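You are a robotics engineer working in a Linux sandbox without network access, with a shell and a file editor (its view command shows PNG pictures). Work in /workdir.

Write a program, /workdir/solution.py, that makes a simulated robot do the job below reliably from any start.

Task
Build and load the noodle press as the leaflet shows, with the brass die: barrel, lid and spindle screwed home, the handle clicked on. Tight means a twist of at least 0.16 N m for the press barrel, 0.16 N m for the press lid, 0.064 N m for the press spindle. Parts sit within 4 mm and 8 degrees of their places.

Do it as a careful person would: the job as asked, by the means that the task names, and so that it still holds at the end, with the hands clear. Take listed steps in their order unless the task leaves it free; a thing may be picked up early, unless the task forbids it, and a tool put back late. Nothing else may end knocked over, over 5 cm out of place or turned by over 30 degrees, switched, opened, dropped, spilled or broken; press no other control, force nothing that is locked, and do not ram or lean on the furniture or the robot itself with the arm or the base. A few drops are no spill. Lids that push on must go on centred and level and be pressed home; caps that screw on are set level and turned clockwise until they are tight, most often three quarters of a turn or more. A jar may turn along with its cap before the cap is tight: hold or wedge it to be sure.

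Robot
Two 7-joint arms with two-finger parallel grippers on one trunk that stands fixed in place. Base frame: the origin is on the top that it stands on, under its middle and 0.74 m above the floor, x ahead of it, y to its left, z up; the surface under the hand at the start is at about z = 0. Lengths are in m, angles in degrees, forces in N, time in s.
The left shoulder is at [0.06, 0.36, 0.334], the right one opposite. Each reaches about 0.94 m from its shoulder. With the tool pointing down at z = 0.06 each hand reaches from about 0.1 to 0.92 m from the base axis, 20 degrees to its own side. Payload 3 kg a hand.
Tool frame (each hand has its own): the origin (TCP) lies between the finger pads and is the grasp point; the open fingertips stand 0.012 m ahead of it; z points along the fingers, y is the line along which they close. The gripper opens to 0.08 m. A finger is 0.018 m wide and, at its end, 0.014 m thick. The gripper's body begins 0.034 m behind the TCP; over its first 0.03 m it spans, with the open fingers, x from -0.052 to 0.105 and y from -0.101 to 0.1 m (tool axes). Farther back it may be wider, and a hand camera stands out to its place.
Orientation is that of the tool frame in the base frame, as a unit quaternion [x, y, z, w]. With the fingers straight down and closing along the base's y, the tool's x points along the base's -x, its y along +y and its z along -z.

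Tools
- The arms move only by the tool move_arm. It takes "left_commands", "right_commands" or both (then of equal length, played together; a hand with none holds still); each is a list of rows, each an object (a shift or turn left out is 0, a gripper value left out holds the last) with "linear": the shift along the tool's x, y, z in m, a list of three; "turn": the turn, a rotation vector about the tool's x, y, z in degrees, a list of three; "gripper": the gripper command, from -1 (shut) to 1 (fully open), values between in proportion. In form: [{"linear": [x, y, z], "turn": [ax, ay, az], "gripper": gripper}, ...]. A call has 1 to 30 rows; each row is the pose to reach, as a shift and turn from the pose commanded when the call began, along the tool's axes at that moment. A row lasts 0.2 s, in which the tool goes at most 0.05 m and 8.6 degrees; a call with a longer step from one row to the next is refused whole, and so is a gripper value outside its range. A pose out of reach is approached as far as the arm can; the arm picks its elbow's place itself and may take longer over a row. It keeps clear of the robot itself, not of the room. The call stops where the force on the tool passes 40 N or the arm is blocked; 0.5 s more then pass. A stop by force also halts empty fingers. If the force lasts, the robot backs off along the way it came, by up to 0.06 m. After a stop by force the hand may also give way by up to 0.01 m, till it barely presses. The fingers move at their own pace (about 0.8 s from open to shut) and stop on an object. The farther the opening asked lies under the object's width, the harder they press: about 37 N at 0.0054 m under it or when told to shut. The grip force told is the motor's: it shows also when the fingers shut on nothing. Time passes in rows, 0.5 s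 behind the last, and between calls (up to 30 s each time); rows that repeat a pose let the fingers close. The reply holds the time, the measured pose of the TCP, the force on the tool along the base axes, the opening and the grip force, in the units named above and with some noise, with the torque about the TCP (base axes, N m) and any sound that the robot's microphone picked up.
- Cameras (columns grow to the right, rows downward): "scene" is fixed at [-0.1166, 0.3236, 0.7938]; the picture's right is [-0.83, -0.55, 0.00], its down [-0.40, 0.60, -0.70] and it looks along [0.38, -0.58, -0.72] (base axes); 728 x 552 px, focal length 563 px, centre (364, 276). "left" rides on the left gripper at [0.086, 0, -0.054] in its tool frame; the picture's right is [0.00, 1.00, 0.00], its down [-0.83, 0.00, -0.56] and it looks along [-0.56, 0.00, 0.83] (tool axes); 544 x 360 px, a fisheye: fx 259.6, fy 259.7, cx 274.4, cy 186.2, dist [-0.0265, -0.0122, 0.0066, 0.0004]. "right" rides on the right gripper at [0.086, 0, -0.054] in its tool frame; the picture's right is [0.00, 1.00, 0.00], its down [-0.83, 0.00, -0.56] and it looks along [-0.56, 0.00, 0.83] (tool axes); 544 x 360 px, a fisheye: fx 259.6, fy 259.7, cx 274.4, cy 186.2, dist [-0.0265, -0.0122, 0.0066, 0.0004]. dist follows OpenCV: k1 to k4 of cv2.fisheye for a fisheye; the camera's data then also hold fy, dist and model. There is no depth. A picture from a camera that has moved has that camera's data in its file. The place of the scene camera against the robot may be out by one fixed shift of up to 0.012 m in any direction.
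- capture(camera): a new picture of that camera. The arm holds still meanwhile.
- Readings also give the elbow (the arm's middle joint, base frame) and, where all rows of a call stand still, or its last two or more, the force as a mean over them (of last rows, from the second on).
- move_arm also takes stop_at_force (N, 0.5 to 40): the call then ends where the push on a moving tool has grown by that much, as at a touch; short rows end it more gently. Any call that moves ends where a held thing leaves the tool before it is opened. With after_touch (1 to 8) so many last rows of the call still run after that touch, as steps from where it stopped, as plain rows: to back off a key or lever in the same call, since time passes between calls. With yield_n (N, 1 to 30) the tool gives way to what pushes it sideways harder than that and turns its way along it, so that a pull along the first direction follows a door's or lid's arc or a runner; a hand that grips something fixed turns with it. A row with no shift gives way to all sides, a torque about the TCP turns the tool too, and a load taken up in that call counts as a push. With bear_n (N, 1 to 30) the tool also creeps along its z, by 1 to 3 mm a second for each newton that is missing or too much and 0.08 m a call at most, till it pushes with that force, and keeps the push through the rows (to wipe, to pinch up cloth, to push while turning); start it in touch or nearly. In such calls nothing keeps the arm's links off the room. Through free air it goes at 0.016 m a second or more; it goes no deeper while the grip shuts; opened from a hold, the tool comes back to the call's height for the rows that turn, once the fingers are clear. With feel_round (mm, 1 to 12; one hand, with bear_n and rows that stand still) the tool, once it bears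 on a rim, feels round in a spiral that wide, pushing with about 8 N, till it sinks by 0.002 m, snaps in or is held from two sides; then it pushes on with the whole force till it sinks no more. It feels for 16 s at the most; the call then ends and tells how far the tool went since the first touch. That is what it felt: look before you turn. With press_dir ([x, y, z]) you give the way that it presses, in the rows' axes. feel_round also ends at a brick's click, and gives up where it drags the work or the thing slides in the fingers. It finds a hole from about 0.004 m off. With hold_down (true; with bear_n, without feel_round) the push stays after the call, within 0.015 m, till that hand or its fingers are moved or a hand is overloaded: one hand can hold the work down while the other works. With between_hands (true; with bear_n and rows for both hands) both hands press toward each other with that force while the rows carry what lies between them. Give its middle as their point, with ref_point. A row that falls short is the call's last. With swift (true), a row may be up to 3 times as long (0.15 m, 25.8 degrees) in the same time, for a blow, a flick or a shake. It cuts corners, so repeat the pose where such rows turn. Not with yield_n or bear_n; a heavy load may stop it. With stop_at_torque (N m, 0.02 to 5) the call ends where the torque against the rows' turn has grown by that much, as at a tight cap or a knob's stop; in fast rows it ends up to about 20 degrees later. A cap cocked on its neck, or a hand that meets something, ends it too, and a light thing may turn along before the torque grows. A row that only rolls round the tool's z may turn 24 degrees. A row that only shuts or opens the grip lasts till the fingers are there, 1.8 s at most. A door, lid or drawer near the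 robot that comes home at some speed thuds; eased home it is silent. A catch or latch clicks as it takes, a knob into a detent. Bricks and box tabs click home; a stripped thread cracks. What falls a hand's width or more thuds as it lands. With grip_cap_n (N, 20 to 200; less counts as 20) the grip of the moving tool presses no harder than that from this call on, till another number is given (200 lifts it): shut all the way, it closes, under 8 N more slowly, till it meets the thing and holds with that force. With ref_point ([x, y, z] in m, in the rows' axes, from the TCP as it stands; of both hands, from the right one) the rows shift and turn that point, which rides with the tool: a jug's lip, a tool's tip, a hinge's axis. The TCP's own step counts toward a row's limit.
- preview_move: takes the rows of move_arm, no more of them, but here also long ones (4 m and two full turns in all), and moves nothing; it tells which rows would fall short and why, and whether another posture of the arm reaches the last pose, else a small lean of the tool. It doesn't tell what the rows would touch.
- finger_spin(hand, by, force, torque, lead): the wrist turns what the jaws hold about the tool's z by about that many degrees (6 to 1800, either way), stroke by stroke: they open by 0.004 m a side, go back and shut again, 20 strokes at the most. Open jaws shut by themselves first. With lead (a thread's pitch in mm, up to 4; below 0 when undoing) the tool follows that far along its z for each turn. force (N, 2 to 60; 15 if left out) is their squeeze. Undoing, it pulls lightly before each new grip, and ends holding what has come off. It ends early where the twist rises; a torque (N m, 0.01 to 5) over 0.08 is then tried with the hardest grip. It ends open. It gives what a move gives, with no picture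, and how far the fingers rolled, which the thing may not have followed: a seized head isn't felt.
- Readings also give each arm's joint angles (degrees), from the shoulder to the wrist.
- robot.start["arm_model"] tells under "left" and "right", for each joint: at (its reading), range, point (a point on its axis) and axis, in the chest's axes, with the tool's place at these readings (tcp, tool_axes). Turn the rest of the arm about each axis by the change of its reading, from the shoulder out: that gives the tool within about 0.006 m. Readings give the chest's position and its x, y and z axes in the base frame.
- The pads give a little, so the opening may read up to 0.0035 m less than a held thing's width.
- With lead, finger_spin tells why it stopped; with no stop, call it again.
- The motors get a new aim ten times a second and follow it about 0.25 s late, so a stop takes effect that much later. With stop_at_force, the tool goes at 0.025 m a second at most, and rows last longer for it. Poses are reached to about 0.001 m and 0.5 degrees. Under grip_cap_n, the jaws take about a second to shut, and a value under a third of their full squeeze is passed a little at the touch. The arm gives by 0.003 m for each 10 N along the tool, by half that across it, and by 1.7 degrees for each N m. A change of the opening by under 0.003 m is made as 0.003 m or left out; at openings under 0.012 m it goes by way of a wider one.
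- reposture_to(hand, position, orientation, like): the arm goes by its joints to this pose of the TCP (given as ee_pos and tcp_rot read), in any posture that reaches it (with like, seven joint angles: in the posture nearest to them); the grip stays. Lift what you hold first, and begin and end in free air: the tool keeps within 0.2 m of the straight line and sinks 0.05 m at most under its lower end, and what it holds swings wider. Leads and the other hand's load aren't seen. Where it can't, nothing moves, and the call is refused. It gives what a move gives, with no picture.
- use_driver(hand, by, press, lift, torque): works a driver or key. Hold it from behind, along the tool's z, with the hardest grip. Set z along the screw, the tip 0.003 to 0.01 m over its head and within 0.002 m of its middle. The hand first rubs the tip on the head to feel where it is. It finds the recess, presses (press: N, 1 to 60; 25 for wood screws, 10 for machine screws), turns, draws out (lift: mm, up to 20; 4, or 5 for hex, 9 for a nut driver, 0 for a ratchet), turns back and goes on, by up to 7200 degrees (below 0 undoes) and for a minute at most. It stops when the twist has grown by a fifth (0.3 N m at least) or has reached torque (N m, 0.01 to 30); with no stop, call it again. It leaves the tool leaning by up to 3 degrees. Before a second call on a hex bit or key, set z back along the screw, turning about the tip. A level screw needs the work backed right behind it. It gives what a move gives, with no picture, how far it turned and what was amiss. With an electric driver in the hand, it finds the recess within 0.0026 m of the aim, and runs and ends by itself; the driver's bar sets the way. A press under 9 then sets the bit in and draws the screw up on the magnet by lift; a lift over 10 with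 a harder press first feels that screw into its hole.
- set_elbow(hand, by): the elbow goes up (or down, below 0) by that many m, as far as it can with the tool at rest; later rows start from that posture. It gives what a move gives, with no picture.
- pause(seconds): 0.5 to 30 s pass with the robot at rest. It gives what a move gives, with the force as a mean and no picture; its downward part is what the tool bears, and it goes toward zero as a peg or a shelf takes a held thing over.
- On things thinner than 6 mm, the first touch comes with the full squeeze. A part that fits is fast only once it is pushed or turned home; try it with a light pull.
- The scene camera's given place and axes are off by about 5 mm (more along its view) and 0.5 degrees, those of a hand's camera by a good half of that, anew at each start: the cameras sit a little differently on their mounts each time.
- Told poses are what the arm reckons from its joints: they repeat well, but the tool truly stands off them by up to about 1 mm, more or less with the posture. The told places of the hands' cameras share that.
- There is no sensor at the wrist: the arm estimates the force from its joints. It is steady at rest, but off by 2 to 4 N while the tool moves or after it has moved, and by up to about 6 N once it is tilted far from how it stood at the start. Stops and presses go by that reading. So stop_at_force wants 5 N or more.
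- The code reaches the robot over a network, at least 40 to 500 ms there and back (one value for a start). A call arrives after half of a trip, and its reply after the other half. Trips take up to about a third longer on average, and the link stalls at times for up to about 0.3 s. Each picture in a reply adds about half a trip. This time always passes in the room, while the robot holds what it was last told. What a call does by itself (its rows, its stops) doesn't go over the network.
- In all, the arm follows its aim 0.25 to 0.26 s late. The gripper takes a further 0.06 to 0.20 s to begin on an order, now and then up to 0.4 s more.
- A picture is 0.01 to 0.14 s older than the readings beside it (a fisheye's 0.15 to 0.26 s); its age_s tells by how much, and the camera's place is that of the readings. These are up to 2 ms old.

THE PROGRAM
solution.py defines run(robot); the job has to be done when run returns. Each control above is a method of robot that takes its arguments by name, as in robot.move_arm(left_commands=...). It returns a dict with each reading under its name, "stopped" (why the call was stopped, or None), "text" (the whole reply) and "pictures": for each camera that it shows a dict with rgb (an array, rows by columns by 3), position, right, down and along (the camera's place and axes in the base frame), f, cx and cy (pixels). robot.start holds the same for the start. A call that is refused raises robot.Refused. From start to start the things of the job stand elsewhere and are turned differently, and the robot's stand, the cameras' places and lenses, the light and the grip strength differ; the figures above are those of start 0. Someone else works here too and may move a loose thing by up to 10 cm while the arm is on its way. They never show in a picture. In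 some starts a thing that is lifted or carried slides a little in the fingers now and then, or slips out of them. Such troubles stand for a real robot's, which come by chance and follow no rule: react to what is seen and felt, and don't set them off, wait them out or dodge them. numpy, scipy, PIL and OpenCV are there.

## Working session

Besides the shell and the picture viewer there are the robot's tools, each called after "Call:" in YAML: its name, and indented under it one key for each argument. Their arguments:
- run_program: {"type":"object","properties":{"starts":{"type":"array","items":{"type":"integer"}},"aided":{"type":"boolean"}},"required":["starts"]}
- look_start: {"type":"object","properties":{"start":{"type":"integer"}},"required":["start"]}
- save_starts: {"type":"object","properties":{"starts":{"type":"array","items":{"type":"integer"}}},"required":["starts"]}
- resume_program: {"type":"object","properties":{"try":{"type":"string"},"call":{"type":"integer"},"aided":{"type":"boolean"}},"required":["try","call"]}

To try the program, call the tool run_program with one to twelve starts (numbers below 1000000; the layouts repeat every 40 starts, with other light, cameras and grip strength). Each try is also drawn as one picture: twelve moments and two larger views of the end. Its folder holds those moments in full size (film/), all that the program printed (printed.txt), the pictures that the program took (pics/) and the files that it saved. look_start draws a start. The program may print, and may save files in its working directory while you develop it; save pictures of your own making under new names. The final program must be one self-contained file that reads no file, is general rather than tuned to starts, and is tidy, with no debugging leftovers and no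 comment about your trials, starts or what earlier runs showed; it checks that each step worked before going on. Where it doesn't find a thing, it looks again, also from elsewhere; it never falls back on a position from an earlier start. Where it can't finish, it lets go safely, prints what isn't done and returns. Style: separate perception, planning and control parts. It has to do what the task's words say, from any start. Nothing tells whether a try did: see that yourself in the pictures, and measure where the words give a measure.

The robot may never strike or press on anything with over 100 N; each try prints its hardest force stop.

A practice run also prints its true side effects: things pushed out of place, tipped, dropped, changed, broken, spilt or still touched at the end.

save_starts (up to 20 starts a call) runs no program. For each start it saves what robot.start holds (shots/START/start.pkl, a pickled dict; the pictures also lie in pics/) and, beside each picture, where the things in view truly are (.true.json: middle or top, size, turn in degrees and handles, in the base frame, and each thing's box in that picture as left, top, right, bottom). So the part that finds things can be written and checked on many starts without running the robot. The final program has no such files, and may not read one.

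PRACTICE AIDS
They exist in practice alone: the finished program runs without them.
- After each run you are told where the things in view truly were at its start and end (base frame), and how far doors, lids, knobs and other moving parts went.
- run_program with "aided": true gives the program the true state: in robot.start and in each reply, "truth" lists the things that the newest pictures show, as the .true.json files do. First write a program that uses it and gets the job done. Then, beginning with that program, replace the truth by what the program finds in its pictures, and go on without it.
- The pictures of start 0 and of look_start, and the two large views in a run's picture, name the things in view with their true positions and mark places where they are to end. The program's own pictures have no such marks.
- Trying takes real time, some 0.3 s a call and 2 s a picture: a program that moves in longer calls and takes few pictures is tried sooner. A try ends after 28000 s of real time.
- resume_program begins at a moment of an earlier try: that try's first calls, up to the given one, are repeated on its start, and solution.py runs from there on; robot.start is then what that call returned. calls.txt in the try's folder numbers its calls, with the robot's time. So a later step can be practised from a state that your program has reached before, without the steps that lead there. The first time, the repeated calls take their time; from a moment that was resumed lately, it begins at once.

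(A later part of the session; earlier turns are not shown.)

```bash
cd /workdir && cat src/b1_view.py
```

```text
# =============================================================================================
# Perception
# =============================================================================================

# A colour is a stretch of the plane of tints (see View.tint): its two ends and its half width.
COLOURS = {
    "wood": ((-0.035, 0.07), (0.025, -0.05), 0.05),
    "red": ((0.35, 0.22), (1.15, 0.10), 0.20),
    "blue": ((-0.30, 0.50), (-0.65, 0.85), 0.16),
    "brass": ((0.12, -0.42), (0.18, -0.95), 0.12),
    "steel": ((-0.05, 0.11), (-0.13, 0.26), 0.055),
    "cream": ((-0.045, 0.065), (-0.065, 0.11), 0.035),
    "walnut": ((0.08, 0.16), (0.26, -0.12), 0.07),
    "beech": ((0.085, -0.04), (0.16, -0.23), 0.045),
}
SHADE_CAST = np.array([-0.075, 0.14], np.float32)


def likeness(tint, colour):
    """From 0 to 1, how well these tints suit the named colour."""
    start, end, width = (np.array(value, np.float32) for value in COLOURS[colour])
    offset, span = tint - start, end - start
    along = np.clip(offset @ span / (span @ span), 0, 1)
    miss = np.linalg.norm(offset - along[..., None] * span, axis=-1)
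    return np.clip(2 - 1.5 * miss / width, 0, 1)


class Eye:
    """What has been learnt about one hand camera: its true mounting, and its colour cast."""

    def __init__(self):
        self.mount = np.eye(4)
        self.wood = np.zeros(2, np.float32)


class View:
    """One picture of a hand camera."""

    def __init__(self, picture, eye, tool, gap):
        axes = np.stack([picture["right"], picture["down"], picture["along"]], axis=1)
        self.told = frame(picture["position"], Rotation.from_matrix(axes).as_matrix())
        self.eye, self.tool, self.gap = eye, tool, gap
        self.focal = np.array([picture["f"], picture["fy"]])
        self.centre = np.array([picture["cx"], picture["cy"]])
        self.lens = np.append(picture["dist"][::-1], 1.0)
        rgb = cv2.GaussianBlur(picture["rgb"].astype(np.float32), (0, 0), 0.7)
        self.chroma = np.log((rgb[..., ::2] + 6) / (rgb[..., 1:2] + 6))
        self.light = np.log(rgb.mean(axis=2) + 6)
        tone = np.log(rgb + 25)
        self.tone = np.dstack([tone.mean(axis=2), 2.5 * (tone[..., ::2] - tone[..., 1:2])])
        self.free = self.unobstructed()

    @property
    def camera(self):
        return self.told @ self.eye.mount

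    @cached_property
    def tint(self):
        """Log red/green and log blue/green, measured from the table's wood to take out the
        camera's colour cast, and without the warm cast that things have in the shade."""
        tint = self.chroma - self.eye.wood
        wood = (np.linalg.norm(tint, axis=2) < 0.05) & (self.free > 0)
        light = self.light - np.median(self.light[wood] if wood.any() else self.light)
        return tint - np.clip(light, -0.4, 0.4)[..., None] * SHADE_CAST

    def project(self, points, camera=None):
        camera = self.camera if camera is None else camera
        local = (points - camera[:3, 3]) @ camera[:3, :3]
        off_axis = np.hypot(local[..., :1], local[..., 1:2]) + 1e-12
        angle = np.minimum(np.arctan2(off_axis, local[..., 2:]), 1.5)
        bent = angle * np.polyval(self.lens, angle ** 2)
        return self.centre + self.focal * bent * local[..., :2] / off_axis

    def cover(self, clouds, spare=0):
        """A mask of the pixels that convex bodies, given as clouds of points, take up."""
        mask = np.zeros(self.chroma.shape[:2], np.uint8)
        for cloud in clouds:
            hull = cv2.convexHull(self.project(cloud).round().astype(np.int32))
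            cv2.fillConvexPoly(mask, hull, 1)
        return cv2.dilate(mask, np.ones((2 * spare + 1,) * 2, np.uint8))

    def unobstructed(self):
        """1 where the picture shows the room, 0 where it shows the hand or the lens's rim."""
        rows, columns = np.indices(self.chroma.shape[:2])
        inside = np.hypot(columns - self.centre[0], rows - self.centre[1]) < 0.99 * self.focal[0]
        bodies = [apply(self.tool, body) for body in finger_bodies(self.gap)]
        bodies += [apply(self.tool, box_points((-0.02, 0.021), (y, y + 0.02), (-0.033, -0.05)))
                   for y in np.arange(-0.1, 0.09, 0.02)]
        return (inside & (self.cover(bodies, spare=3) == 0)).astype(np.float32)


def sample(image, pixels):
    """The image's values at an array of pixel positions; 0 outside it."""
    grid = pixels.reshape(-1, pixels.shape[-2], 2).astype(np.float32)
    return cv2.remap(image, grid, None, cv2.INTER_LINEAR).reshape(pixels.shape[:-1] + image.shape[2:])


def outline(cones, viewpoint):
    """Points on the rims and flanks of cones as seen from a viewpoint, and the way they run."""
    points, tangents, rims = [], [], set()
    for cone in cones:
        axis, first, second = cone.cross_axes()
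        start, end = np.array(cone.start), np.array(cone.end)
        for middle, radius in ((cone.start, cone.start_radius), (cone.end, cone.end_radius)):
            if radius < 0.001 or (middle, radius) in rims:
                continue
            rims.add((middle, radius))
            phi = np.linspace(0, 2 * np.pi, max(12, int(radius * 2000)), endpoint=False)[:, None]
            spokes = np.cos(phi) * first + np.sin(phi) * second
            points.append(middle + radius * spokes)
            tangents.append(np.cross(axis, spokes))
        length, along = np.linalg.norm(end - start), (viewpoint - start) @ axis
        outward = viewpoint - start - along * axis
        radius = cone.start_radius + (cone.end_radius - cone.start_radius) * along / length
        if length > 0.005 and np.linalg.norm(outward) > abs(radius):
            spread = np.degrees(np.arccos(radius / np.linalg.norm(outward)))
            shares = np.linspace(0, 1, int(length / 0.003) + 2)[1:-1, None]
            for spoke in (turn(axis, way * spread) @ unit(outward) for way in (1, -1)):
                foot, head = start + cone.start_radius * spoke, end + cone.end_radius * spoke
                points.append(foot + shares * (head - foot))
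                tangents.append(np.tile(unit(head - foot), (len(shares), 1)))
    return np.vstack(points), np.vstack(tangents)


def in_sight(points, viewpoint, cones):
    """Which points no cone hides from the viewpoint."""
    reach = np.array([0.3, 1, 2, 3.5, 5, 7, 10, 14, 19, 25, 32, 40, 50, 62, 76, 92]) / 1000
    rays = points[:, None] + reach[:, None] * unit(viewpoint - points)[:, None]
    return np.all([cone.clearance(rays).min(axis=1) > -0.0002 for cone in cones], axis=0)


class Edges:
    """The edges that a view shows near the outline of a thing at a supposed pose."""

    def __init__(self, view, name, pose, reach, others=()):
        self.view, kind = view, KINDS[name]
        viewpoint = apply(np.linalg.inv(pose), view.camera[:3, 3])
        points, tangents = outline(kind.edges or kind.solids, viewpoint)
        pixels = view.project(apply(pose, points))
        along = unit(view.project(apply(pose, points + 1e-4 * tangents)) - pixels)
        solids = [cone.placed(pose) for cone in (kind.edges or kind.solids) + kind.core] + [*others]
        seen = in_sight(apply(pose, points), view.camera[:3, 3], solids)
        seen &= sample(view.free, pixels) > 0.99
        self.points, self.pixels, along = points[seen], pixels[seen], along[seen]
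        self.normals = along[:, ::-1] * (1, -1)
        self.offsets = self.weights = np.zeros((0, 5))
        if seen.any():
            self.search(along, reach, kind.colour)

    def search(self, along, reach, colour):
        """Note the strongest steps across the outline that have the thing's colour on a side."""
        steps = np.arange(-np.ceil(reach) - 3, np.ceil(reach) + 3.1, 0.5)
        lines = self.pixels[:, None] + steps[:, None] * self.normals[:, None]
        strips = lines + np.array([-1.5, 0, 1.5])[:, None, None, None] * along[:, None]
        tone = sample(self.view.tone, strips).mean(axis=0)
        tint = sample(self.view.tint, strips).mean(axis=0)
        own = likeness(tint, colour)
        if colour == "walnut":
            own = np.maximum(own, likeness(tint, "steel"))
        free = sample(self.view.free, lines)
        slope = np.linalg.norm(tone[:, 4:] - tone[:, :-4], axis=-1)
        before, peak, after = slope[:, 2:-4], slope[:, 3:-3], slope[:, 4:-2]
        weights = peak ** 2 / (peak ** 2 + 0.09 ** 2) * ((peak > before) & (peak >= after))
        weights *= (0.15 + 0.85 * np.maximum(own[:, 10:], own[:, :-10])) * free[:, 5:-5]
        offsets = steps[5:-5] + 0.25 * (before - after) / np.minimum(before - 2 * peak + after, -1e-9)
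        best = np.argsort(-weights, axis=1)[:, :5]
        self.offsets = np.take_along_axis(offsets, best, 1)
        self.weights = np.take_along_axis(weights, best, 1)

    def shifts(self, pose, mount=None):
        """How far each outline point moves across the outline if the thing is at `pose`."""
        camera = None if mount is None else self.view.told @ mount
        return np.sum((self.view.project(apply(pose, self.points), camera) - self.pixels)
                      * self.normals, axis=1)


def align(edges, shifts_at, count, search, reluctance=0.03):
    """The `count` unknowns, each about -1 to 1, that lay the outlines onto the edges.

    With `search`, all their combinations are tried first; then the nearest edges pull.
    Returns the unknowns and the share of the outline that lies on an edge.
    """
    offsets = np.vstack([each.offsets for each in edges])
    weights = np.vstack([each.weights for each in edges])
    values = np.zeros(count)
    if len(offsets) < 12:
        return values, 0.0
    slopes = np.stack([shifts_at(0.01 * way) - shifts_at(values) for way in np.eye(count)], 1) * 100
    blur = 2.0
    if search:
        ticks = np.linspace(-1, 1, int(min(3000 ** (1 / count), 25)) | 1)
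        trials = np.stack(np.meshgrid(*[ticks] * count), -1).reshape(-1, count)
        blur = max(1.0, 0.6 * (ticks[1] - ticks[0]) * np.median(np.linalg.norm(slopes, axis=1)))
        bins = np.arange(-40, 41) * blur / 2
        pull = np.max(weights[..., None] * np.exp(-0.5 * ((offsets[..., None] - bins) / blur) ** 2), 1)
        index = np.clip(np.rint(trials @ slopes.T * 2 / blur).astype(int) + 40, 0, 80)
        scores = pull[np.arange(len(pull)), index].mean(axis=1)
        values = trials[np.argmax(scores * (1 - reluctance * np.linalg.norm(trials, axis=1)))]
    rows = np.arange(len(offsets))
    for width in np.geomspace(blur, 0.8, 7):
        misses = offsets - shifts_at(values)[:, None]
        pulls = weights * np.exp(-0.5 * (misses / width) ** 2)
        best = np.argmax(pulls, axis=1)
        weighted = slopes.T * pulls[rows, best]
        values = values + np.linalg.solve(weighted @ slopes + 4 * np.eye(count),
                                          weighted @ misses[rows, best] - 4 * values)
    misses = offsets - shifts_at(values)[:, None]
    return values, float(np.max(weights * np.exp(-0.5 * (misses / 1.2) ** 2), axis=1).mean())


def refine(name, pose, views, shifts, turns=(), pivot=None, others=()):
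    """Fit a thing's outline to views.  Returns its pose and the share of the outline found.

    It may move by up to each of the vectors `shifts`, and turn about `pivot` by up to each of
    the rotation vectors `turns`.
    """
    shifts, turns = np.reshape(shifts, (-1, 3)), np.reshape(turns, (-1, 3))
    pivot = pose[:3, 3] if pivot is None else pivot
    sweep = np.linalg.norm(shifts) + 0.001 * np.linalg.norm(turns)
    support = 0.0
    for scale in (1.0, 0.3):
        def placed(values, start=pose):
            shift, rotation = np.split(scale * values, [len(shifts)])
            return frame(pivot + shift @ shifts, turn(rotation @ turns, 1)) @ frame(-pivot) @ start

        reaches = [scale * sweep * view.focal[0] / distance(view.camera, pose) for view in views]
        edges = [Edges(view, name, pose, 2 + min(reach, 30), others)
                 for view, reach in zip(views, reaches)]
        values, support = align(
            edges, lambda values: np.concatenate([each.shifts(placed(values)) for each in edges]),
            len(shifts) + len(turns), search=True)
        pose = placed(values)
    return pose, support


def calibrate(stand, views):
    """Find the cameras' true mountings from their views of the stand.

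    Returns the stand's pose, and the share of its outline that was found.
    """
    eyes = list(dict.fromkeys(view.eye for view in views))
    count = 4 + 6 * len(eyes)
    poses = [refine("stand", stand, [view], 0.008 * view.camera[:3, :3].T)[0] for view in views]
    support = 0.0
    for _ in range(3):
        def unknowns(values, pose=stand):
            mounts = {eye: eye.mount @ frame(0.004 * own[:3], turn(own[3:], 0.6))
                      for eye, own in zip(eyes, values[4:].reshape(-1, 6))}
            pose = shifted(pose, (*0.01 * values[:2], 0.0005 * values[2]))
            return mounts, pose @ frame(axes=turn(UP, 2 * values[3]))

        def shifts_at(values):
            mounts, pose = unknowns(values)
            return np.concatenate([each.shifts(pose, mounts[each.view.eye]) for each in edges])

        edges = [Edges(view, "stand", pose, 3) for view, pose in zip(views, poses)]
        start = least_squares(lambda values: np.append(shifts_at(values), 2 * values), np.zeros(count)).x
        values, support = align(edges, lambda values: shifts_at(start + values), count, search=False)
        mounts, stand = unknowns(start + values)
        for eye in eyes:
            eye.mount = mounts[eye]
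        poses = [stand] * len(views)
    return stand, support
```

```bash
cd /workdir && cat src/b2_find.py
```

```text
def bodies(cones):
    return [cone.surface(rings=2, around=20) for cone in cones]


def grown(mask, pixels):
    return cv2.dilate(mask, np.ones((2 * int(pixels) + 1,) * 2, np.uint8)) > 0


def share_of(batches, presumed, weight=50):
    """The mean of some batches of values, drawn toward a presumed one if they are few."""
    values = np.concatenate(batches)
    return (values.sum() + presumed * weight) / (len(values) + weight)


def likeness_of(name, pose, views, others):
    """How much of a thing's silhouette has its colour; and how far that colour ends at the
    silhouette and gives way to the bare table."""
    kind, inside, beside, beyond, wood = KINDS[name], [], [], [], []
    for view in views:
        shape = view.cover(bodies(cones_of(name, pose)))
        core = view.cover(bodies(cone.placed(pose) for cone in kind.plain or kind.solids))
        width = 1 + 0.004 * view.focal[0] / distance(view.camera, pose)
        edge, near, far = (grown(shape, 2 + step * width) for step in range(3))
        seen = view.free > 0
        bare = seen & (view.cover(bodies(others), spare=2) == 0)
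        inside.append(likeness(view.tint[seen & ~grown(1 - core, 1)], kind.colour))
        close, distant = (view.tint[bare & band] for band in (near & ~edge, far & ~near))
        beside.append(likeness(close, kind.colour))
        beyond.append(likeness(distant, kind.colour))
        wood.append(likeness(distant, "wood"))
    spill = max(share_of(beside, 0.2) - share_of(beyond, 0.2), 0)
    return share_of(inside, 0.0, 10), share_of(wood, 0.8) * (1 - spill)


class Chart:
    """Views laid out on level planes over the table, so that they can be searched like maps."""

    CELL = 0.003

    def __init__(self, views, middle=(0.39, 0.0), half=(0.35, 0.75)):
        self.views = views
        self.corner = np.subtract(middle[:2], half)
        cells = np.indices(np.rint(2 * np.array(half) / self.CELL).astype(int) + 1)
        self.places = self.corner + self.CELL * np.moveaxis(cells, 0, -1)

    def layers(self, colour, height, hidden):
        """For each view: where it sees the colour at this height, where it sees at all, and
        how steeply it looks down."""
        points = np.dstack([self.places, np.full(self.places.shape[:2], height)])
        for view in self.views:
            pixels = view.project(points)
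            seen = sample(view.free * (1 - view.cover(bodies(hidden), spare=2)), pixels)
            yield (likeness(sample(view.tint, pixels), colour), seen,
                   unit(view.camera[:3, 3] - points)[..., 2])

    def sections(self, name, pose, heights):
        """The signed distance from a thing's solids, on small level grids around the origin."""
        ticks = np.arange(-38, 39) * self.CELL
        points = np.stack(np.meshgrid(ticks, ticks, heights, indexing="ij"), -1)
        return np.min([cone.clearance(points) for cone in cones_of(name, pose)], axis=0)

    def candidates(self, name, rest, hidden, count=3):
        """The likeliest poses of a thing that rests on the table at the angle `rest`."""
        kind, pose = KINDS[name], resting(name, rest)
        heights = np.arange(0.001, 0.1, 0.003)
        sections = self.sections(name, pose, heights)
        areas = np.sum(sections < 0, axis=(0, 1))
        height = heights[areas > 0.93 * areas.max()][-1]
        total = weight = 0
        for like, seen, steep in self.layers(kind.colour, height, hidden):
            total, weight = total + like * seen * steep ** 8, weight + seen * steep ** 8
        known = np.minimum(weight / 0.02, 1).astype(np.float32)
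        like = (total / (weight + 1e-6) * known).astype(np.float32)
        yaws = np.arange(0, (kind.period or 1) if rest % 180 == 0 else 180, 10)
        scores = []
        for yaw in yaws:
            plan = ndimage.rotate(sections.min(axis=2), yaw, reshape=False, order=1, cval=1.0)
            masks = [mask / mask.sum() for mask in (plan < 0, np.abs(plan - 0.009) < 0.005)]
            inside, around = (cv2.filter2D(like, -1, mask) / (cv2.filter2D(known, -1, mask) + 0.1)
                              for mask in masks)
            scores.append(inside - around)
        best, score = np.argmax(scores, axis=0), np.max(scores, axis=0)
        peaks = np.argwhere((score == ndimage.maximum_filter(score, 13))
                            & (score > max(0.15, 0.6 * score.max())))
        peaks = sorted(map(tuple, peaks), key=lambda cell: -score[cell])[:count]
        return [resting(name, rest, yaws[best[cell]] + flip, self.places[cell])
                for cell in peaks for flip in ((0,) if rest % 180 == 0 else (0, 180))]


class Clutter:
    """Whatever else stands on the table, as the distance from it.

    Its footprint is where no view sees wood, apart from the known things and their shadows.  It
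    is taken to be no taller than it is wide, and to slope away as a propped-up leaflet does.
    """

    CELL = 0.006
    TALLEST = 0.28

    def __init__(self, chart, known):
        wood = sightings = 0
        for like, seen, _ in chart.layers("wood", 0.0, [cone.padded(0.01) for cone in known]):
            wood = np.maximum(wood, ndimage.uniform_filter(like * seen, 3))
            sightings = sightings + seen
        footprint = ndimage.binary_opening((wood < 0.5) & (sightings > 0.9), np.ones((3, 3)))
        footprint = ndimage.binary_closing(footprint, np.ones((3, 3)))[::2, ::2]
        labels, _ = ndimage.label(footprint)
        widths = np.sqrt(np.bincount(labels.ravel()))[labels] * self.CELL
        depths = np.zeros(footprint.shape)
        for row in range(1, len(depths)):
            depths[row] = (depths[row - 1] + self.CELL) * footprint[row]
        slope = 1.8 * ndimage.maximum_filter1d(depths, 9, axis=1)
        self.heights = np.minimum(np.minimum(slope, widths), self.TALLEST) * footprint
        levels = np.arange(0, self.TALLEST + 0.08, self.CELL)
        self.field = ndimage.distance_transform_edt(levels >= self.heights[..., None]) * self.CELL
        self.corner = np.append(chart.corner, 0.0)
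        self.wood = ndimage.uniform_filter(wood, 9)[::2, ::2]

    def bare(self, points):
        """Which of these points lie over wood that was in plain sight."""
        cells = ((points - self.corner) / self.CELL)[:, :2].T
        return ndimage.map_coordinates(self.wood, cells, order=0) > 0.7

    def clearance(self, points):
        cells = np.moveaxis((points - self.corner) / self.CELL, -1, 0)
        return ndimage.map_coordinates(self.field, cells, order=1, mode="nearest") - self.CELL / 2


@dataclass
class Sighting:
    """A pose, and the shares of: the outline that lies on edges, the silhouette that has the right
    colour, and the surroundings that show only the table."""
    pose: np.ndarray
    support: float = 0.0
    fill: float = 1.0
    free: float = 1.0
    odds: float = 1.0

    @property
    def score(self):
        return self.odds * self.support * self.fill * self.free ** 2


CARRIERS = {"dough": ("saucer", 0.004), "spindle": ("block", 0.006)}


def wood_tone(views):
    """The chroma that most of the table has in these views."""
    points = box_points(np.linspace(0.15, 0.5, 30), np.linspace(-0.6, 0.5, 80), (0,))
    pixels = [view.project(points) for view in views]
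    return np.median(np.vstack([sample(view.chroma, each)[sample(view.free, each) > 0.99]
                                for view, each in zip(views, pixels)]), axis=0)


class Finder:
    """Finds the things of the job in views, given what the scene already holds."""

    def __init__(self, scene):
        self.scene = scene

    def others(self, name, near=None):
        """The solids of the other things, or only of those that stand near a place."""
        cones = self.scene.cones(other for other in self.scene.things if other != name)
        return [cone for cone in cones
                if near is None or np.linalg.norm((cone.start - near)[:2]) < 0.15]

    def settle(self, name, pose, views, reach=0.008):
        """Fit a thing that rests near `pose`, sliding and turning it where it lies."""
        middle = middle_of(name, pose)
        views = sorted((view for view in views if sample(view.free, view.project(middle[None]))[0]),
                       key=lambda view: np.linalg.norm(view.camera[:3, 3] - middle))[:4]
        if not views:
            return Sighting(pose)
        swing = 9 if abs(pose[2, 2]) < 0.9 or KINDS[name].period else 0
        swing = 30 if name == "spindle" and pose[2, 2] > 0.9 else swing
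        pose, support = refine(name, pose, views, [reach * X, reach * Y], [swing * UP] * (swing > 0),
                               middle, self.others(name, middle))
        return Sighting(pose, support, *likeness_of(name, pose, views, self.others(name)))

    def find(self, name, chart, expected=None):
        """The best sighting of a thing anywhere on the chart, however it lies."""
        kind = KINDS[name]
        hidden = self.scene.cones(other for other in self.scene.things
                                  if other != name and KINDS[other].colour == kind.colour)
        guesses = [(pose, 1.0 if rest == kind.rests[0] else 0.85)
                   for rest in kind.rests for pose in chart.candidates(name, rest, hidden)]
        carrier, height = CARRIERS.get(name, (None, 0))
        if carrier in self.scene.things:
            seat = frame(self.scene.things[carrier][:3, 3] + height * UP)
            guesses = [(shifted(pose, height * UP * (distance(pose, seat) < 0.05)), odds)
                       for pose, odds in guesses] + [(seat, 1.1)]
        if expected is not None:
            guesses.append((expected, 1.1))
        sightings = [replace(self.settle(name, pose, chart.views), odds=odds * self.vacant(name, pose))
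                     for pose, odds in guesses]
        best = max(sightings, key=lambda sighting: sighting.score, default=Sighting(np.eye(4)))
        again = replace(self.settle(name, best.pose, chart.views, 0.004), odds=best.odds)
        return max(best, again, key=lambda sighting: sighting.score)

    def vacant(self, name, pose):
        """The odds of a pose: low where something else is known to stand."""
        foot = middle_of(name, pose)[None] * (1, 1, 0) + 0.003 * UP
        obstacles = self.scene.fixed + [self.scene.clutter] * bool(self.scene.clutter)
        return 1.0 if all(each.clearance(foot) > 0 for each in obstacles) else 0.15

    def gripped(self, name, pose, view):
        """Fit a part that the fingers have just closed on; it still rests where it did."""
        across = unit(np.cross(view.tool[:3, 1], UP))
        return Sighting(*refine(name, pose, [view], [0.005 * across],
                                others=self.others(name, pose[:3, 3])))

    def slide(self, name, in_hand, before, now):
        """How a part has slid and swung between the pads from one view to a later one.

        Returns the move, in the tool's frame.
        """
        def move(values):
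            return frame((0.01 * values[0], 0, 0.01 * values[1]), turn(Y, 14 * values[2]))

        def shifts_at(values):
            return edges.shifts(before.tool @ move(values) @ in_hand)

        later = copy(before)
        later.tone, later.tint = now.tone, now.tint
        pose = before.tool @ in_hand
        earlier, edges = (Edges(view, name, pose, reach, self.others(name, pose[:3, 3]))
                          for view, reach in ((before, 2.5), (later, 30)))
        edges.offsets -= earlier.offsets[:, :1]
        edges.weights *= np.sqrt(earlier.weights[:, :1])
        values, support = align([edges], shifts_at, 3, search=True, reluctance=0.15)
        return Sighting(move(values), support)

    def hanging(self, name, pose, view):
        """Fit the angle at which a long part hangs from the fingers."""
        _, closing, _, tcp = view.tool[:3].T
        return Sighting(*refine(name, pose, [view], [], [4 * closing, 2 * np.cross(closing, UP)], tcp))

    def on_press(self, name, pose, views):
        """Fit a part that sits on the press: how high, how it is turned or tilted, and from
        several views also how far off centre."""
        below = self.scene.cones(other for other in self.scene.press if other != name)
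        shifts = [0.008 * UP] + [0.006 * X, 0.006 * Y] * (len(views) > 1)
        turns = [30 * UP] if KINDS[name].period else [8 * X, 8 * Y] * (KINDS[name].height < 0.05)
        pose, support = refine(name, pose, views, shifts, turns, others=below)
        return Sighting(pose, support, likeness_of(name, pose, views, below)[0])

    def loaded(self, view):
        """Whether the barrel's mouth shows pale dough, not the dark glow of the die."""
        mouth = ring(15, 1000 * KINDS["barrel"].height).placed(self.scene.things["barrel"])
        tint = view.tint[view.cover(bodies([mouth])) > 0]
        return np.maximum(likeness(tint, "cream"), likeness(tint, "steel")).mean() > 0.4
```

```bash
cd /workdir && cat src/c_plan.py
```

```text
# =============================================================================================
# Planning
# =============================================================================================

class Kinematics:
    """One arm's forward and inverse kinematics, for stacks of poses, from the robot's model."""

    def __init__(self, start, name):
        model, chest = start["arm_model"][name], np.array(start["chest position"])
        self.side = 1 if name == "left" else -1
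        self.at, self.limits = np.array(model["at"]), np.array(model["range"])
        self.points = np.array(model["point"]) + chest
        self.axes = unit(np.array(model["axis"]))
        self.tool = frame(np.array(model["tcp"]) + chest,
                          Rotation.from_matrix(np.array(model["tool_axes"]).T).as_matrix())
        self.shoulder = self.points[0]

    def chain(self, joints):
        """The tool's poses, and a point on and the direction of every joint's axis."""
        pose = np.tile(np.eye(4), (len(joints), 1, 1))
        points, axes = [], []
        for angle, point, axis in zip((joints - self.at).T, self.points, self.axes):
            points.append(pose[:, :3, :3] @ point + pose[:, :3, 3])
            axes.append(pose[:, :3, :3] @ axis)
            step = np.tile(np.eye(4), (len(joints), 1, 1))
            step[:, :3, :3] = turn(angle[:, None] * axis, 1.0)
            step[:, :3, 3] = point - step[:, :3, :3] @ point
            pose = pose @ step
        return pose @ self.tool, np.stack(points, 1), np.stack(axes, 1)

    def tools(self, joints):
        return self.chain(np.asarray(joints))[0]

    def solve(self, targets):
        """Joint angles with the elbow up, and how far (degrees) they keep from their limits.

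        The margin is below zero where a target is out of reach.
        """
        bearing = heading(targets[:, :3, 3] - self.shoulder)
        yaw = heading(np.cross(targets[:, :3, 1], UP))
        joints = np.tile([0.0, 10.0, 0.0, 125.0, 0.0, 45.0, 0.0], (len(targets), 1))
        joints[:, 0] = -self.side * bearing
        middle = self.limits[6].mean()
        joints[:, 6] = middle + wrap(self.side * (yaw - bearing) - middle)
        for _ in range(22):
            tool, points, axes = self.chain(joints)
            twist = targets[:, :3, :3] @ np.swapaxes(tool[:, :3, :3], 1, 2)
            error = np.hstack([targets[:, :3, 3] - tool[:, :3, 3],
                               0.2 * Rotation.from_matrix(twist).as_rotvec()])
            levers = np.cross(axes, tool[:, None, :3, 3] - points)
            jacobian = np.concatenate([levers, 0.2 * axes], axis=2)
            drift = np.zeros_like(joints)
            drift[:, 2] = -0.5 * np.radians(joints[:, 2])
            gram = np.swapaxes(jacobian, 1, 2) @ jacobian + 1e-5 * np.eye(6)
            wanted = error - np.einsum("nji,nj->ni", jacobian, drift)
            step = drift + (jacobian @ np.linalg.solve(gram, wanted[..., None]))[..., 0]
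            joints = np.clip(joints + np.clip(np.degrees(step), -20, 20), *self.limits.T)
        margin = np.minimum(joints - self.limits[:, 0], self.limits[:, 1] - joints)
        margin[:, 3] = np.minimum(3 * margin[:, 3], joints[:, 3] - 40)
        return joints, np.where(np.linalg.norm(error, axis=1) < 1e-3, margin.min(axis=1), -1.0)

    def links(self, joints):
        """Points along the upper arm, the forearm and the wrist."""
        tool, points, _ = self.chain(joints)
        wrist = tool[:, :3, 3] - 0.207 * tool[:, :3, 2]
        shoulder, elbow, forearm_end = points[:, 0], points[:, 3], points[:, 5]
        along = [shoulder + t * (elbow - shoulder) for t in (0, 0.33, 0.67, 1)]
        along += [elbow + t * (forearm_end - elbow) for t in (0.25, 0.5, 0.75, 1)]
        return np.stack(along + [wrist], 1)


HAND_BODY = np.vstack([
    box_points((-0.018, 0.018), np.linspace(-0.1, 0.1, 15), (-0.034,)),
    box_points((-0.023, 0.023), np.linspace(-0.102, 0.102, 9), (-0.06, -0.11)),
    box_points((0.0,), (-0.102, 0.102), (-0.034, -0.06, -0.085, -0.14)),
    box_points((-0.053, -0.035), (-0.018, 0, 0.018), (-0.043, -0.063, -0.083)),
    box_points((0.075,), (-0.017, 0, 0.017), (-0.058, -0.08)),
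    box_points((0.094,), (-0.017, 0, 0.017), (-0.047, -0.083)),
    box_points((0.109,), (-0.017, 0, 0.017), (-0.068,)),
    box_points((0.04, 0.058), (-0.008, 0.008), (-0.075,)),
    drum(0.046, -0.19, -0.11).surface(rings=3, around=10),
])
LINK_RADIUS = 0.065
CAMERA_PLACE, CAMERA_SIGHT = np.array([0.086, 0, -0.054]), np.array([-0.56, 0, 0.83])


def finger_points(opening):
    """Points on the outside of both fingers, in the tool's frame."""
    finger = np.vstack([box_points((-0.009, 0, 0.009), (0.0, 0.014), (FINGERTIP, 0.0)),
                        box_points((-0.011, 0.011), (0.021, 0.027), (-0.014, -0.024))])
    finger[:, 1] += opening / 2
    return np.vstack([finger, finger * (1, -1, 1)])


def hand_points(opening):
    return np.vstack([HAND_BODY, finger_points(opening)])


def clearance_from(cones, points):
    """For each group of points (the last but one axis), the room to the nearest cone."""
    room = np.full(points.shape[:-2], 0.2)
    low, high = points.reshape(-1, 3).min(axis=0), points.reshape(-1, 3).max(axis=0)
    for cone in cones:
        reach = max(cone.start_radius, cone.end_radius) + 0.1
        ends = np.array([cone.start, cone.end])
        if np.all(ends.max(axis=0) + reach > low) and np.all(ends.min(axis=0) - reach < high):
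            room = np.minimum(room, cone.clearance(points).min(axis=-1))
    return room


class Scene:
    """What is known of the table: the robot's own feet, the things of the job, and clutter."""

    def __init__(self, shoulders):
        self.fixed = [drum(0.048, 0, 0.04), drum(0.034, 0.04, 0.9),
                      Cone((-0.1, 0, 0.095), (0.072, 0, 0.095), 0.034, 0.034),
                      *(drum(0.105, 0, 0.44, at=shoulder[:2]) for shoulder in shoulders)]
        self.things = {}
        self.press = ["stand"]
        self.clutter = None

    def on_axis(self, height, yaw=0.0):
        """An upright pose on the press's axis."""
        return frame((*self.things["stand"][:2, 3], height), turn(UP, yaw))

    def mount(self, name, pose):
        """Note that a part now sits on the press, as high and turned as in `pose`."""
        height = PARTS[name].home if name == "dough" else pose[2, 3]
        self.things[name] = self.on_axis(height, heading(pose[:3, 0]))
        self.press.append(name)

    def cones(self, names):
        return [cone for name in names if name in self.things
                for cone in cones_of(name, self.things[name])]

    def clearance(self, points, without=()):
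        """For each group of points, the room to the nearest obstacle other than the table."""
        cones = self.fixed + self.cones(name for name in self.things if name not in without)
        if self.clutter is None:
            unknown = points[..., 2] - Clutter.TALLEST
        else:
            unknown = self.clutter.clearance(points)
        return np.minimum(clearance_from(cones, points), unknown.min(axis=-1))


@dataclass(frozen=True)
class Part:
    """How a part is held and where it goes.  The last heights are those of its underside."""
    width: float        # between the fingers
    bare: float         # the length of its lower end that the fingers leave free
    middles: tuple      # where along its axis it may be taken when it lies on its side
    wobble: float       # the tilt from which it still settles upright on the table
    rim: float          # where it would catch on the rim of what takes it
    seat: float         # where the hand lets go of it
    home: float         # where it ends
    push: float         # the force with which it is set in
    pitch: float = 0.0  # of its thread, in millimetres
    torque: float = 0.0

    @property
    def thread(self):
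        """The turn that takes it from its seat home."""
        return 360 * 1000 * (self.seat - self.home) / self.pitch


PARTS = {
    "die": Part(0.044, 0.006, (0.007,), 35, 0.072, 0.067, 0.067, 10),
    "barrel": Part(0.051, 0.063, (0.074, 0.058, 0.042), 8, 0.072, 0.068, 0.062, 7, 3, 0.4),
    "dough": Part(0.040, 0.046, (0.042, 0.030), 4, 0.154, 0.110, 0.081, 6),
    "piston": Part(0.044, 0.015, (0.013,), 25, 0.154, 0.142, 0.141, 10),
    "lid": Part(0.058, 0.008, (0.015,), 25, 0.154, 0.149, 0.143, 7, 3, 0.4),
    "spindle": Part(0.020, 0.068, (0.079,), 0, 0.180, 0.179, 0.167, 6, 4, 0.2),
    "handle": Part(0.026, 0.004, (), 42, 0.267, 0.254, 0.253, 14),
}
HANDLE_YAW = 90.0
STARTING_TURN = 150


@dataclass
class Grasp:
    arm: object
    name: str
    tool: np.ndarray
    in_hand: np.ndarray
    opening: float
    cost: float
    view: View = None   # of the part in the fingers, before it was lifted

    @property
    def style(self):
        """What all grasps share that hold a part in the same way but for a turn about its axis."""
        axis, place = self.in_hand[:3, 2], self.in_hand[:3, 3]
        return (self.arm.name, self.name, *np.rint(20 * axis), *np.rint(500 * place))


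@dataclass
class Transfer:
    """One grasp and where it takes the part: onto the press, or to another pose on the table."""
    grasp: Grasp
    goal: np.ndarray
    to_press: bool


class Planner:
    """Chooses arms, grasps, viewpoints and routes that keep clear of everything in the scene."""

    LEAST_ROOM = 0.003
    LEAST_MARGIN = 4.0
    HOVER = 0.06
    DRAG_OPENING = 0.018

    def __init__(self, scene, arms):
        self.scene, self.arms = scene, arms
        self.failures = []   # tool poses at which taking a part has not worked

    def room(self, arm, tools, joints, points, without=()):
        """At each pose: the room around these points of the hand and around the arm, and the
        height of the lowest of them."""
        points, links = apply(tools, points), arm.kinematics.links(joints)[:, 5:]
        return (np.minimum(self.scene.clearance(points, without),
                           self.scene.clearance(links, without) - LINK_RADIUS + 0.02),
                np.minimum(points[..., 2].min(axis=1), links[..., 2].min(axis=1) - LINK_RADIUS))

    @staticmethod
    def crowded(arm, tools, joints):
        """At which poses the arm would come so near the robot's mast or other shoulder that it
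        might not get up from there."""
        links = arm.kinematics.links(joints)[..., :2]
        other = arm.kinematics.shoulder[:2] * (1, -1)
        gaps = [(links[:, 3:6], 0.17), (links - other, 0.2), (apply(tools, HAND_BODY)[..., :2] - other, 0.14)]
        return np.any([np.linalg.norm(offsets, axis=-1).min(axis=1) < least for offsets, least in gaps], 0)

    def rate(self, arm, tools, points, without=(), hover=HOVER):
        """The cost of working at each pose and of coming down to it; infinite where unfit."""
        costs = np.full(len(tools), np.inf)
        placed = apply(tools, points)
        fit = np.flatnonzero((placed[..., 2].min(axis=1) > 0.0015)
                             & (self.scene.clearance(placed, without) > self.LEAST_ROOM))
        if len(fit):
            stages = np.concatenate([tools[fit], shifted(tools[fit], hover * UP)])
            joints, margin = arm.kinematics.solve(stages)
            room, lowest = self.room(arm, stages, joints, points, without)
            margin, room, lowest = (values.reshape(2, -1).min(axis=0)
                                    for values in (margin, room, lowest))
            lean = np.arccos(np.clip(-tools[fit, 2, 2], -1, 1))
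            cost = (0.012 / np.clip(room, 1e-4, 0.03) + 12 / np.clip(margin, 0.01, 30)
                    + np.abs(joints[:len(fit), 6] + 45) / 600 + lean * (1 + lean)
                    + 3 * self.crowded(arm, tools[fit], joints[:len(fit)]))
            good = (room > self.LEAST_ROOM) & (margin > self.LEAST_MARGIN) & (lowest > 0.0015)
            costs[fit[good]] = cost[good]
        return costs

    def viewpoint(self, arm, target, reach, yaw, lean=0.0, spread=180):
        """The fit pose nearest to this yaw and lean whose camera sees `target` from `reach` away."""
        choices = np.array([(swing, tip) for swing in range(-spread, spread + 1, 15)
                            for tip in (0, -15, 15, -30, 30)])
        tools = np.array([frame(target, hand_axes(yaw + swing, lean + tip))
                          @ frame(-CAMERA_PLACE - reach * CAMERA_SIGHT) for swing, tip in choices])
        costs = self.rate(arm, tools, hand_points(arm.gap), hover=0.01)
        costs += np.abs(choices) @ (1 / 60, 1 / 12)
        return tools[np.argmin(costs)] if np.isfinite(costs.min()) else None

    def grasp_poses(self, name, pose, step):
        """Tool poses that take a part, at every `step` degrees of the hand's yaw and lean."""
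        part, axis = PARTS[name], pose[:3, 2]
        leans = np.arange(-60, 61, step)
        if name == "handle" and axis[2] < 0.7:
            return [frame(apply(pose, (along, 0, 0.0125)),
                          turn(pose[:3, 0], roll) @ hand_axes(heading(pose[:3, 0]) + flip, lean))
                    for along in (0.03, -0.03) for flip in (0, 180) for roll in (0, 10, -10)
                    for lean in (0, 20, -20)]
        if abs(axis[2]) < 0.7:
            return [frame(apply(pose, along * UP), hand_axes(heading(axis) + flip, lean))
                    for along in part.middles for flip in (0, 180) for lean in leans]
        yaws = {"handle": (0, 180), "spindle": range(0, 360, 60)}.get(name, np.arange(0, 360, step))
        poses = []
        for lean in leans[np.abs(leans) <= 45]:
            dip = apply(frame(axes=hand_axes(0, lean)), finger_points(0))[:, 2].min()
            along = part.bare - dip if axis[2] > 0 else min(0.014, KINDS[name].height / 2)
            poses += [frame(apply(pose, along * UP), hand_axes(heading(pose[:3, 0]) + yaw, lean))
                      for yaw in yaws]
        return poses

    def grasps(self, name, pose, step=15, spares=(0.018, 0.010)):
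        """The fit grasps on a part at `pose`: the best of each style, the best first."""
        found = []
        for spare in spares:
            opening = min(PARTS[name].width + spare, 0.08)
            tools = np.array(self.grasp_poses(name, pose, step))
            lowest = apply(tools, finger_points(opening))[..., 2].min(axis=1)
            tools[:, 2, 3] += np.maximum(0.0025 - lowest, 0)
            tools = tools[clearance_from(cones_of(name, pose), apply(tools, HAND_BODY)) > 0.001]
            doubts = [sum(alike(tool, failure, 0.012, 20) for failure in self.failures) for tool in tools]
            for arm in self.arms:
                costs = self.rate(arm, tools, hand_points(opening), (name,)) + 0.012 / spare + doubts
                found += [Grasp(arm, name, tool, np.linalg.inv(tool) @ pose, opening, cost)
                          for tool, cost in zip(tools, costs) if np.isfinite(cost)]
        styles = {}
        for grasp in sorted(found, key=lambda grasp: grasp.cost):
            styles.setdefault(grasp.style, grasp)
        return list(styles.values())

    def seat(self, grasp):
        """The best pose on the press for a part that is held this way, and its cost."""
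        name, part, yaws = grasp.name, PARTS[grasp.name], np.arange(0, 360, 15)
        poses = np.array([self.scene.on_axis(part.seat, yaw) for yaw in yaws])
        tools = poses @ np.linalg.inv(grasp.in_hand)
        costs = self.rate(grasp.arm, tools, hand_points(part.width + 0.012), [*self.scene.press, name],
                          hover=part.rim - part.seat + 0.03)
        press = self.scene.cones(self.scene.press)
        costs[clearance_from(press, apply(tools, finger_points(part.width))) < 0.0002] = np.inf
        costs[clearance_from(press, apply(tools, HAND_BODY)) < 0.005] = np.inf
        if name == "spindle":
            costs = np.max([np.roll(costs, ahead) for ahead in range(STARTING_TURN // 15 + 2)], 0)
        if name == "handle":
            costs += np.abs(wrap(yaws - HANDLE_YAW, 180)) / 30
        return poses[np.argmin(costs)], costs.min()

    def from_above(self, name, arms):
        """An arm and an upright tool pose for it that takes a part where it sits on the press."""
        pose = self.scene.things[name]
        height = max(pose[2, 3], PARTS[name].rim - 0.04) + PARTS[name].bare + FINGERTIP
        yaws = heading(pose[:3, 0]) + np.arange(0, 360, 180 if name == "handle" else 15)
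        choices = []
        for rank, arm in enumerate(arms):
            tools = np.array([frame(self.scene.on_axis(height)[:3, 3], hand_axes(yaw)) for yaw in yaws])
            costs = self.rate(arm, tools, hand_points(0.08), self.scene.press, hover=0.05)
            costs += 0.5 * rank + np.array([angle_between(tool, arm.aim) for tool in tools]) / 400
            choices.append((costs.min(), rank, arm, tools[np.argmin(costs)]))
        cost, _, arm, tool = min(choices)
        if not np.isfinite(cost):
            raise Trouble(f"neither hand gets at the {name} on the press")
        return arm, tool

    def straight_to_press(self, grasps):
        """The best transfer with one of these grasps that ends on the press, or None."""
        best, least = None, np.inf
        for grasp in grasps:
            if grasp.cost + 0.8 < least:
                goal, cost = self.seat(grasp)
                if grasp.cost + cost < least:
                    best, least = Transfer(grasp, goal, True), grasp.cost + cost
        return best

    def spots(self, name, near, count=8):
        """Places on the bare table with much room around them, the best first."""
        places = box_points(np.arange(0.16, 0.56, 0.02), np.arange(-0.5, 0.51, 0.02), (0.008,))
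        places = places[self.scene.clutter.bare(places)]
        room = self.scene.clearance(places[:, None], (name,))
        merit = np.where(room > 0.045, np.minimum(room, 0.13), -np.inf)
        merit -= 0.04 * np.linalg.norm(places - near, axis=1)
        chosen = []
        while len(chosen) < count and np.isfinite(merit.max()):
            chosen.append(places[np.argmax(merit)])
            merit[np.linalg.norm(places - chosen[-1], axis=1) < 0.09] = -np.inf
        return chosen

    def attitudes(self, grasp):
        """Ways to tip the held part and let go, each as: how many quarter turns from upright it
        then rests, its axes when let go, its axes at rest, and a cost."""
        name, pose = grasp.name, grasp.tool @ grasp.in_hand
        pivot = pose[:3, 0] if name == "handle" else grasp.tool[:3, 1]
        now = np.degrees(np.arctan2(np.cross(UP, pose[:3, 2]) @ pivot, pose[2, 2]))
        for rest in KINDS[name].rests:
            wobble = PARTS[name].wobble if rest == 0 or name == "handle" else 6
            for angle in {wrap(rest), wrap(-rest)}:
                swing = wrap(angle - now)
                if abs(swing) < 100 and rest < abs(now) + 20:
                    for short in np.unique(np.linspace(0, wobble * (abs(swing) > 45), 4)):
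                        yield (round(rest / 90), turn(pivot, swing - np.sign(swing) * short)
                               @ pose[:3, :3], turn(pivot, swing) @ pose[:3, :3], short / 15)

    def lay_downs(self, grasp, spots):
        """Fit ways to set the held part on these spots, each as: its quarter turns from upright,
        a cost, its pose when let go, and its pose at rest."""
        name, yaws, ways = grasp.name, range(0, 360, 30), []
        points = np.vstack([hand_points(grasp.opening), apply(grasp.in_hand, surface_of(name))])
        for quarters, held, settled, penalty in self.attitudes(grasp):
            poses = np.array([on_table(name, turn(UP, yaw) @ held, spot)
                              for spot in spots for yaw in yaws])
            tools = poses @ np.linalg.inv(grasp.in_hand)
            drop = max(0.003 - apply(tools[0], hand_points(grasp.opening))[:, 2].min(), 0)
            if drop > 0.0006 * PARTS[name].wobble:
                continue
            costs = self.rate(grasp.arm, shifted(tools, (drop + 0.002) * UP), points, (name,))
            for index, row in enumerate(costs.reshape(len(spots), -1)):
                pose = shifted(poses[index * len(yaws) + np.argmin(row)], drop * UP)
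                rest = on_table(name, pose[:3, :3] @ held.T @ settled, spots[index])
                ways.append((quarters, row.min() + penalty + 100 * drop + 0.1 * index, pose, rest))
        return sorted((way for way in ways if np.isfinite(way[1])), key=lambda way: way[:2])

    def transfer(self, name):
        """The next move that brings a part on toward the press, or None if it can't be taken."""
        pose = self.scene.things[name]
        spots = self.spots(name, pose[:3, 3])
        for options in ({}, {"step": 5, "spares": (0.007,)}):
            grasps = self.grasps(name, pose, **options)
            direct = self.straight_to_press(grasps)
            if direct:
                return direct
            ways = [(quarters, grasp.cost + cost, Transfer(grasp, goal, False), rest)
                    for grasp in grasps[:16]
                    for quarters, cost, goal, rest in self.lay_downs(grasp, spots)[:6]]
            for quarters, _, transfer, rest in sorted(ways, key=lambda way: way[:2])[:12]:
                if 0 < quarters < round(tilt_of(pose) / 90) or self.straight_to_press(
                        self.grasps(name, rest, spares=(0.018,))):
                    return transfer
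        return None

    def drag(self, name):
        """How to draw a hemmed-in part into the open with the fingertips on its top: an arm, the
        tool's pose, and the shift."""
        pose = self.scene.things[name]
        skin = apply(pose, surface_of(name))
        top = np.append(middle_of(name, pose)[:2], skin[:, 2].max())
        shifts = np.array([reach * level(way) for way in range(0, 360, 30) for reach in (0.03, 0.06)])
        stages = skin + np.linspace(0, 1, 7)[:, None, None, None] * shifts[:, None]
        room = self.scene.clearance(stages, (name,))
        free = np.all(room > np.minimum(room[0] - 0.001, 0.004), axis=0)
        hands = np.array([frame(top, hand_axes(heading(pose[:3, 2 if tilt_of(pose) > 45 else 0]) + flip, lean))
                          @ frame(-FINGERTIP * UP) for flip in (0, 180) for lean in (0, 20, -20, 40, -40)])
        best, least = None, np.inf
        for shift, end_room in zip(shifts[free], room[-1, free]):
            after = [grasp.cost for grasp in self.grasps(name, shifted(pose, shift), spares=(0.018,))]
            for arm in self.arms:
                costs = sum(self.rate(arm, tools, hand_points(self.DRAG_OPENING), (name,))
                            for tools in (hands, shifted(hands, shift)))
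                cost = costs.min() + min(after, default=10) - 30 * min(end_room, 0.05)
                if cost < least:
                    best, least = (arm, hands[np.argmin(costs)], shift), cost
        if best is None:
            raise Trouble(f"the {name} can't be taken where it lies")
        return best

    def route(self, arm, goal, points, without=(), lowest=0.0):
        """Up, across and down to `goal`, as low as is safe: the postures that begin and end the
        way across."""
        best = None
        for height in (0.0, 0.08, 0.12, 0.16, 0.20, 0.25, 0.30, 0.35, 0.42):
            above = np.array([shifted(pose, max(max(height, lowest) - pose[2, 3], 0) * UP)
                              for pose in (arm.aim, goal)])
            (first, last), margin = arm.kinematics.solve(above)
            if margin[1] < 1:
                continue
            if margin[0] < 0 or np.abs(first - arm.joints)[[4, 6]].max() > 150:
                first = arm.joints
            joints = np.linspace(first, last, 24)
            room = np.minimum(*self.room(arm, arm.kinematics.tools(joints), joints, points, without))
            wanted = min(0.03, room[0] - 0.002, room[-1] - 0.002)
            score = min(room.min() - wanted, 0) + min(room.min() - 0.02, 0)
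            if best is None or score > best[0] + 1e-4:
                best = (score, room.min(), first, last)
            if score == 0:
                break
        if best is None or best[1] < self.LEAST_ROOM:
            raise Trouble(f"there is no free way for the {arm.name} arm")
        return best[2:]
```

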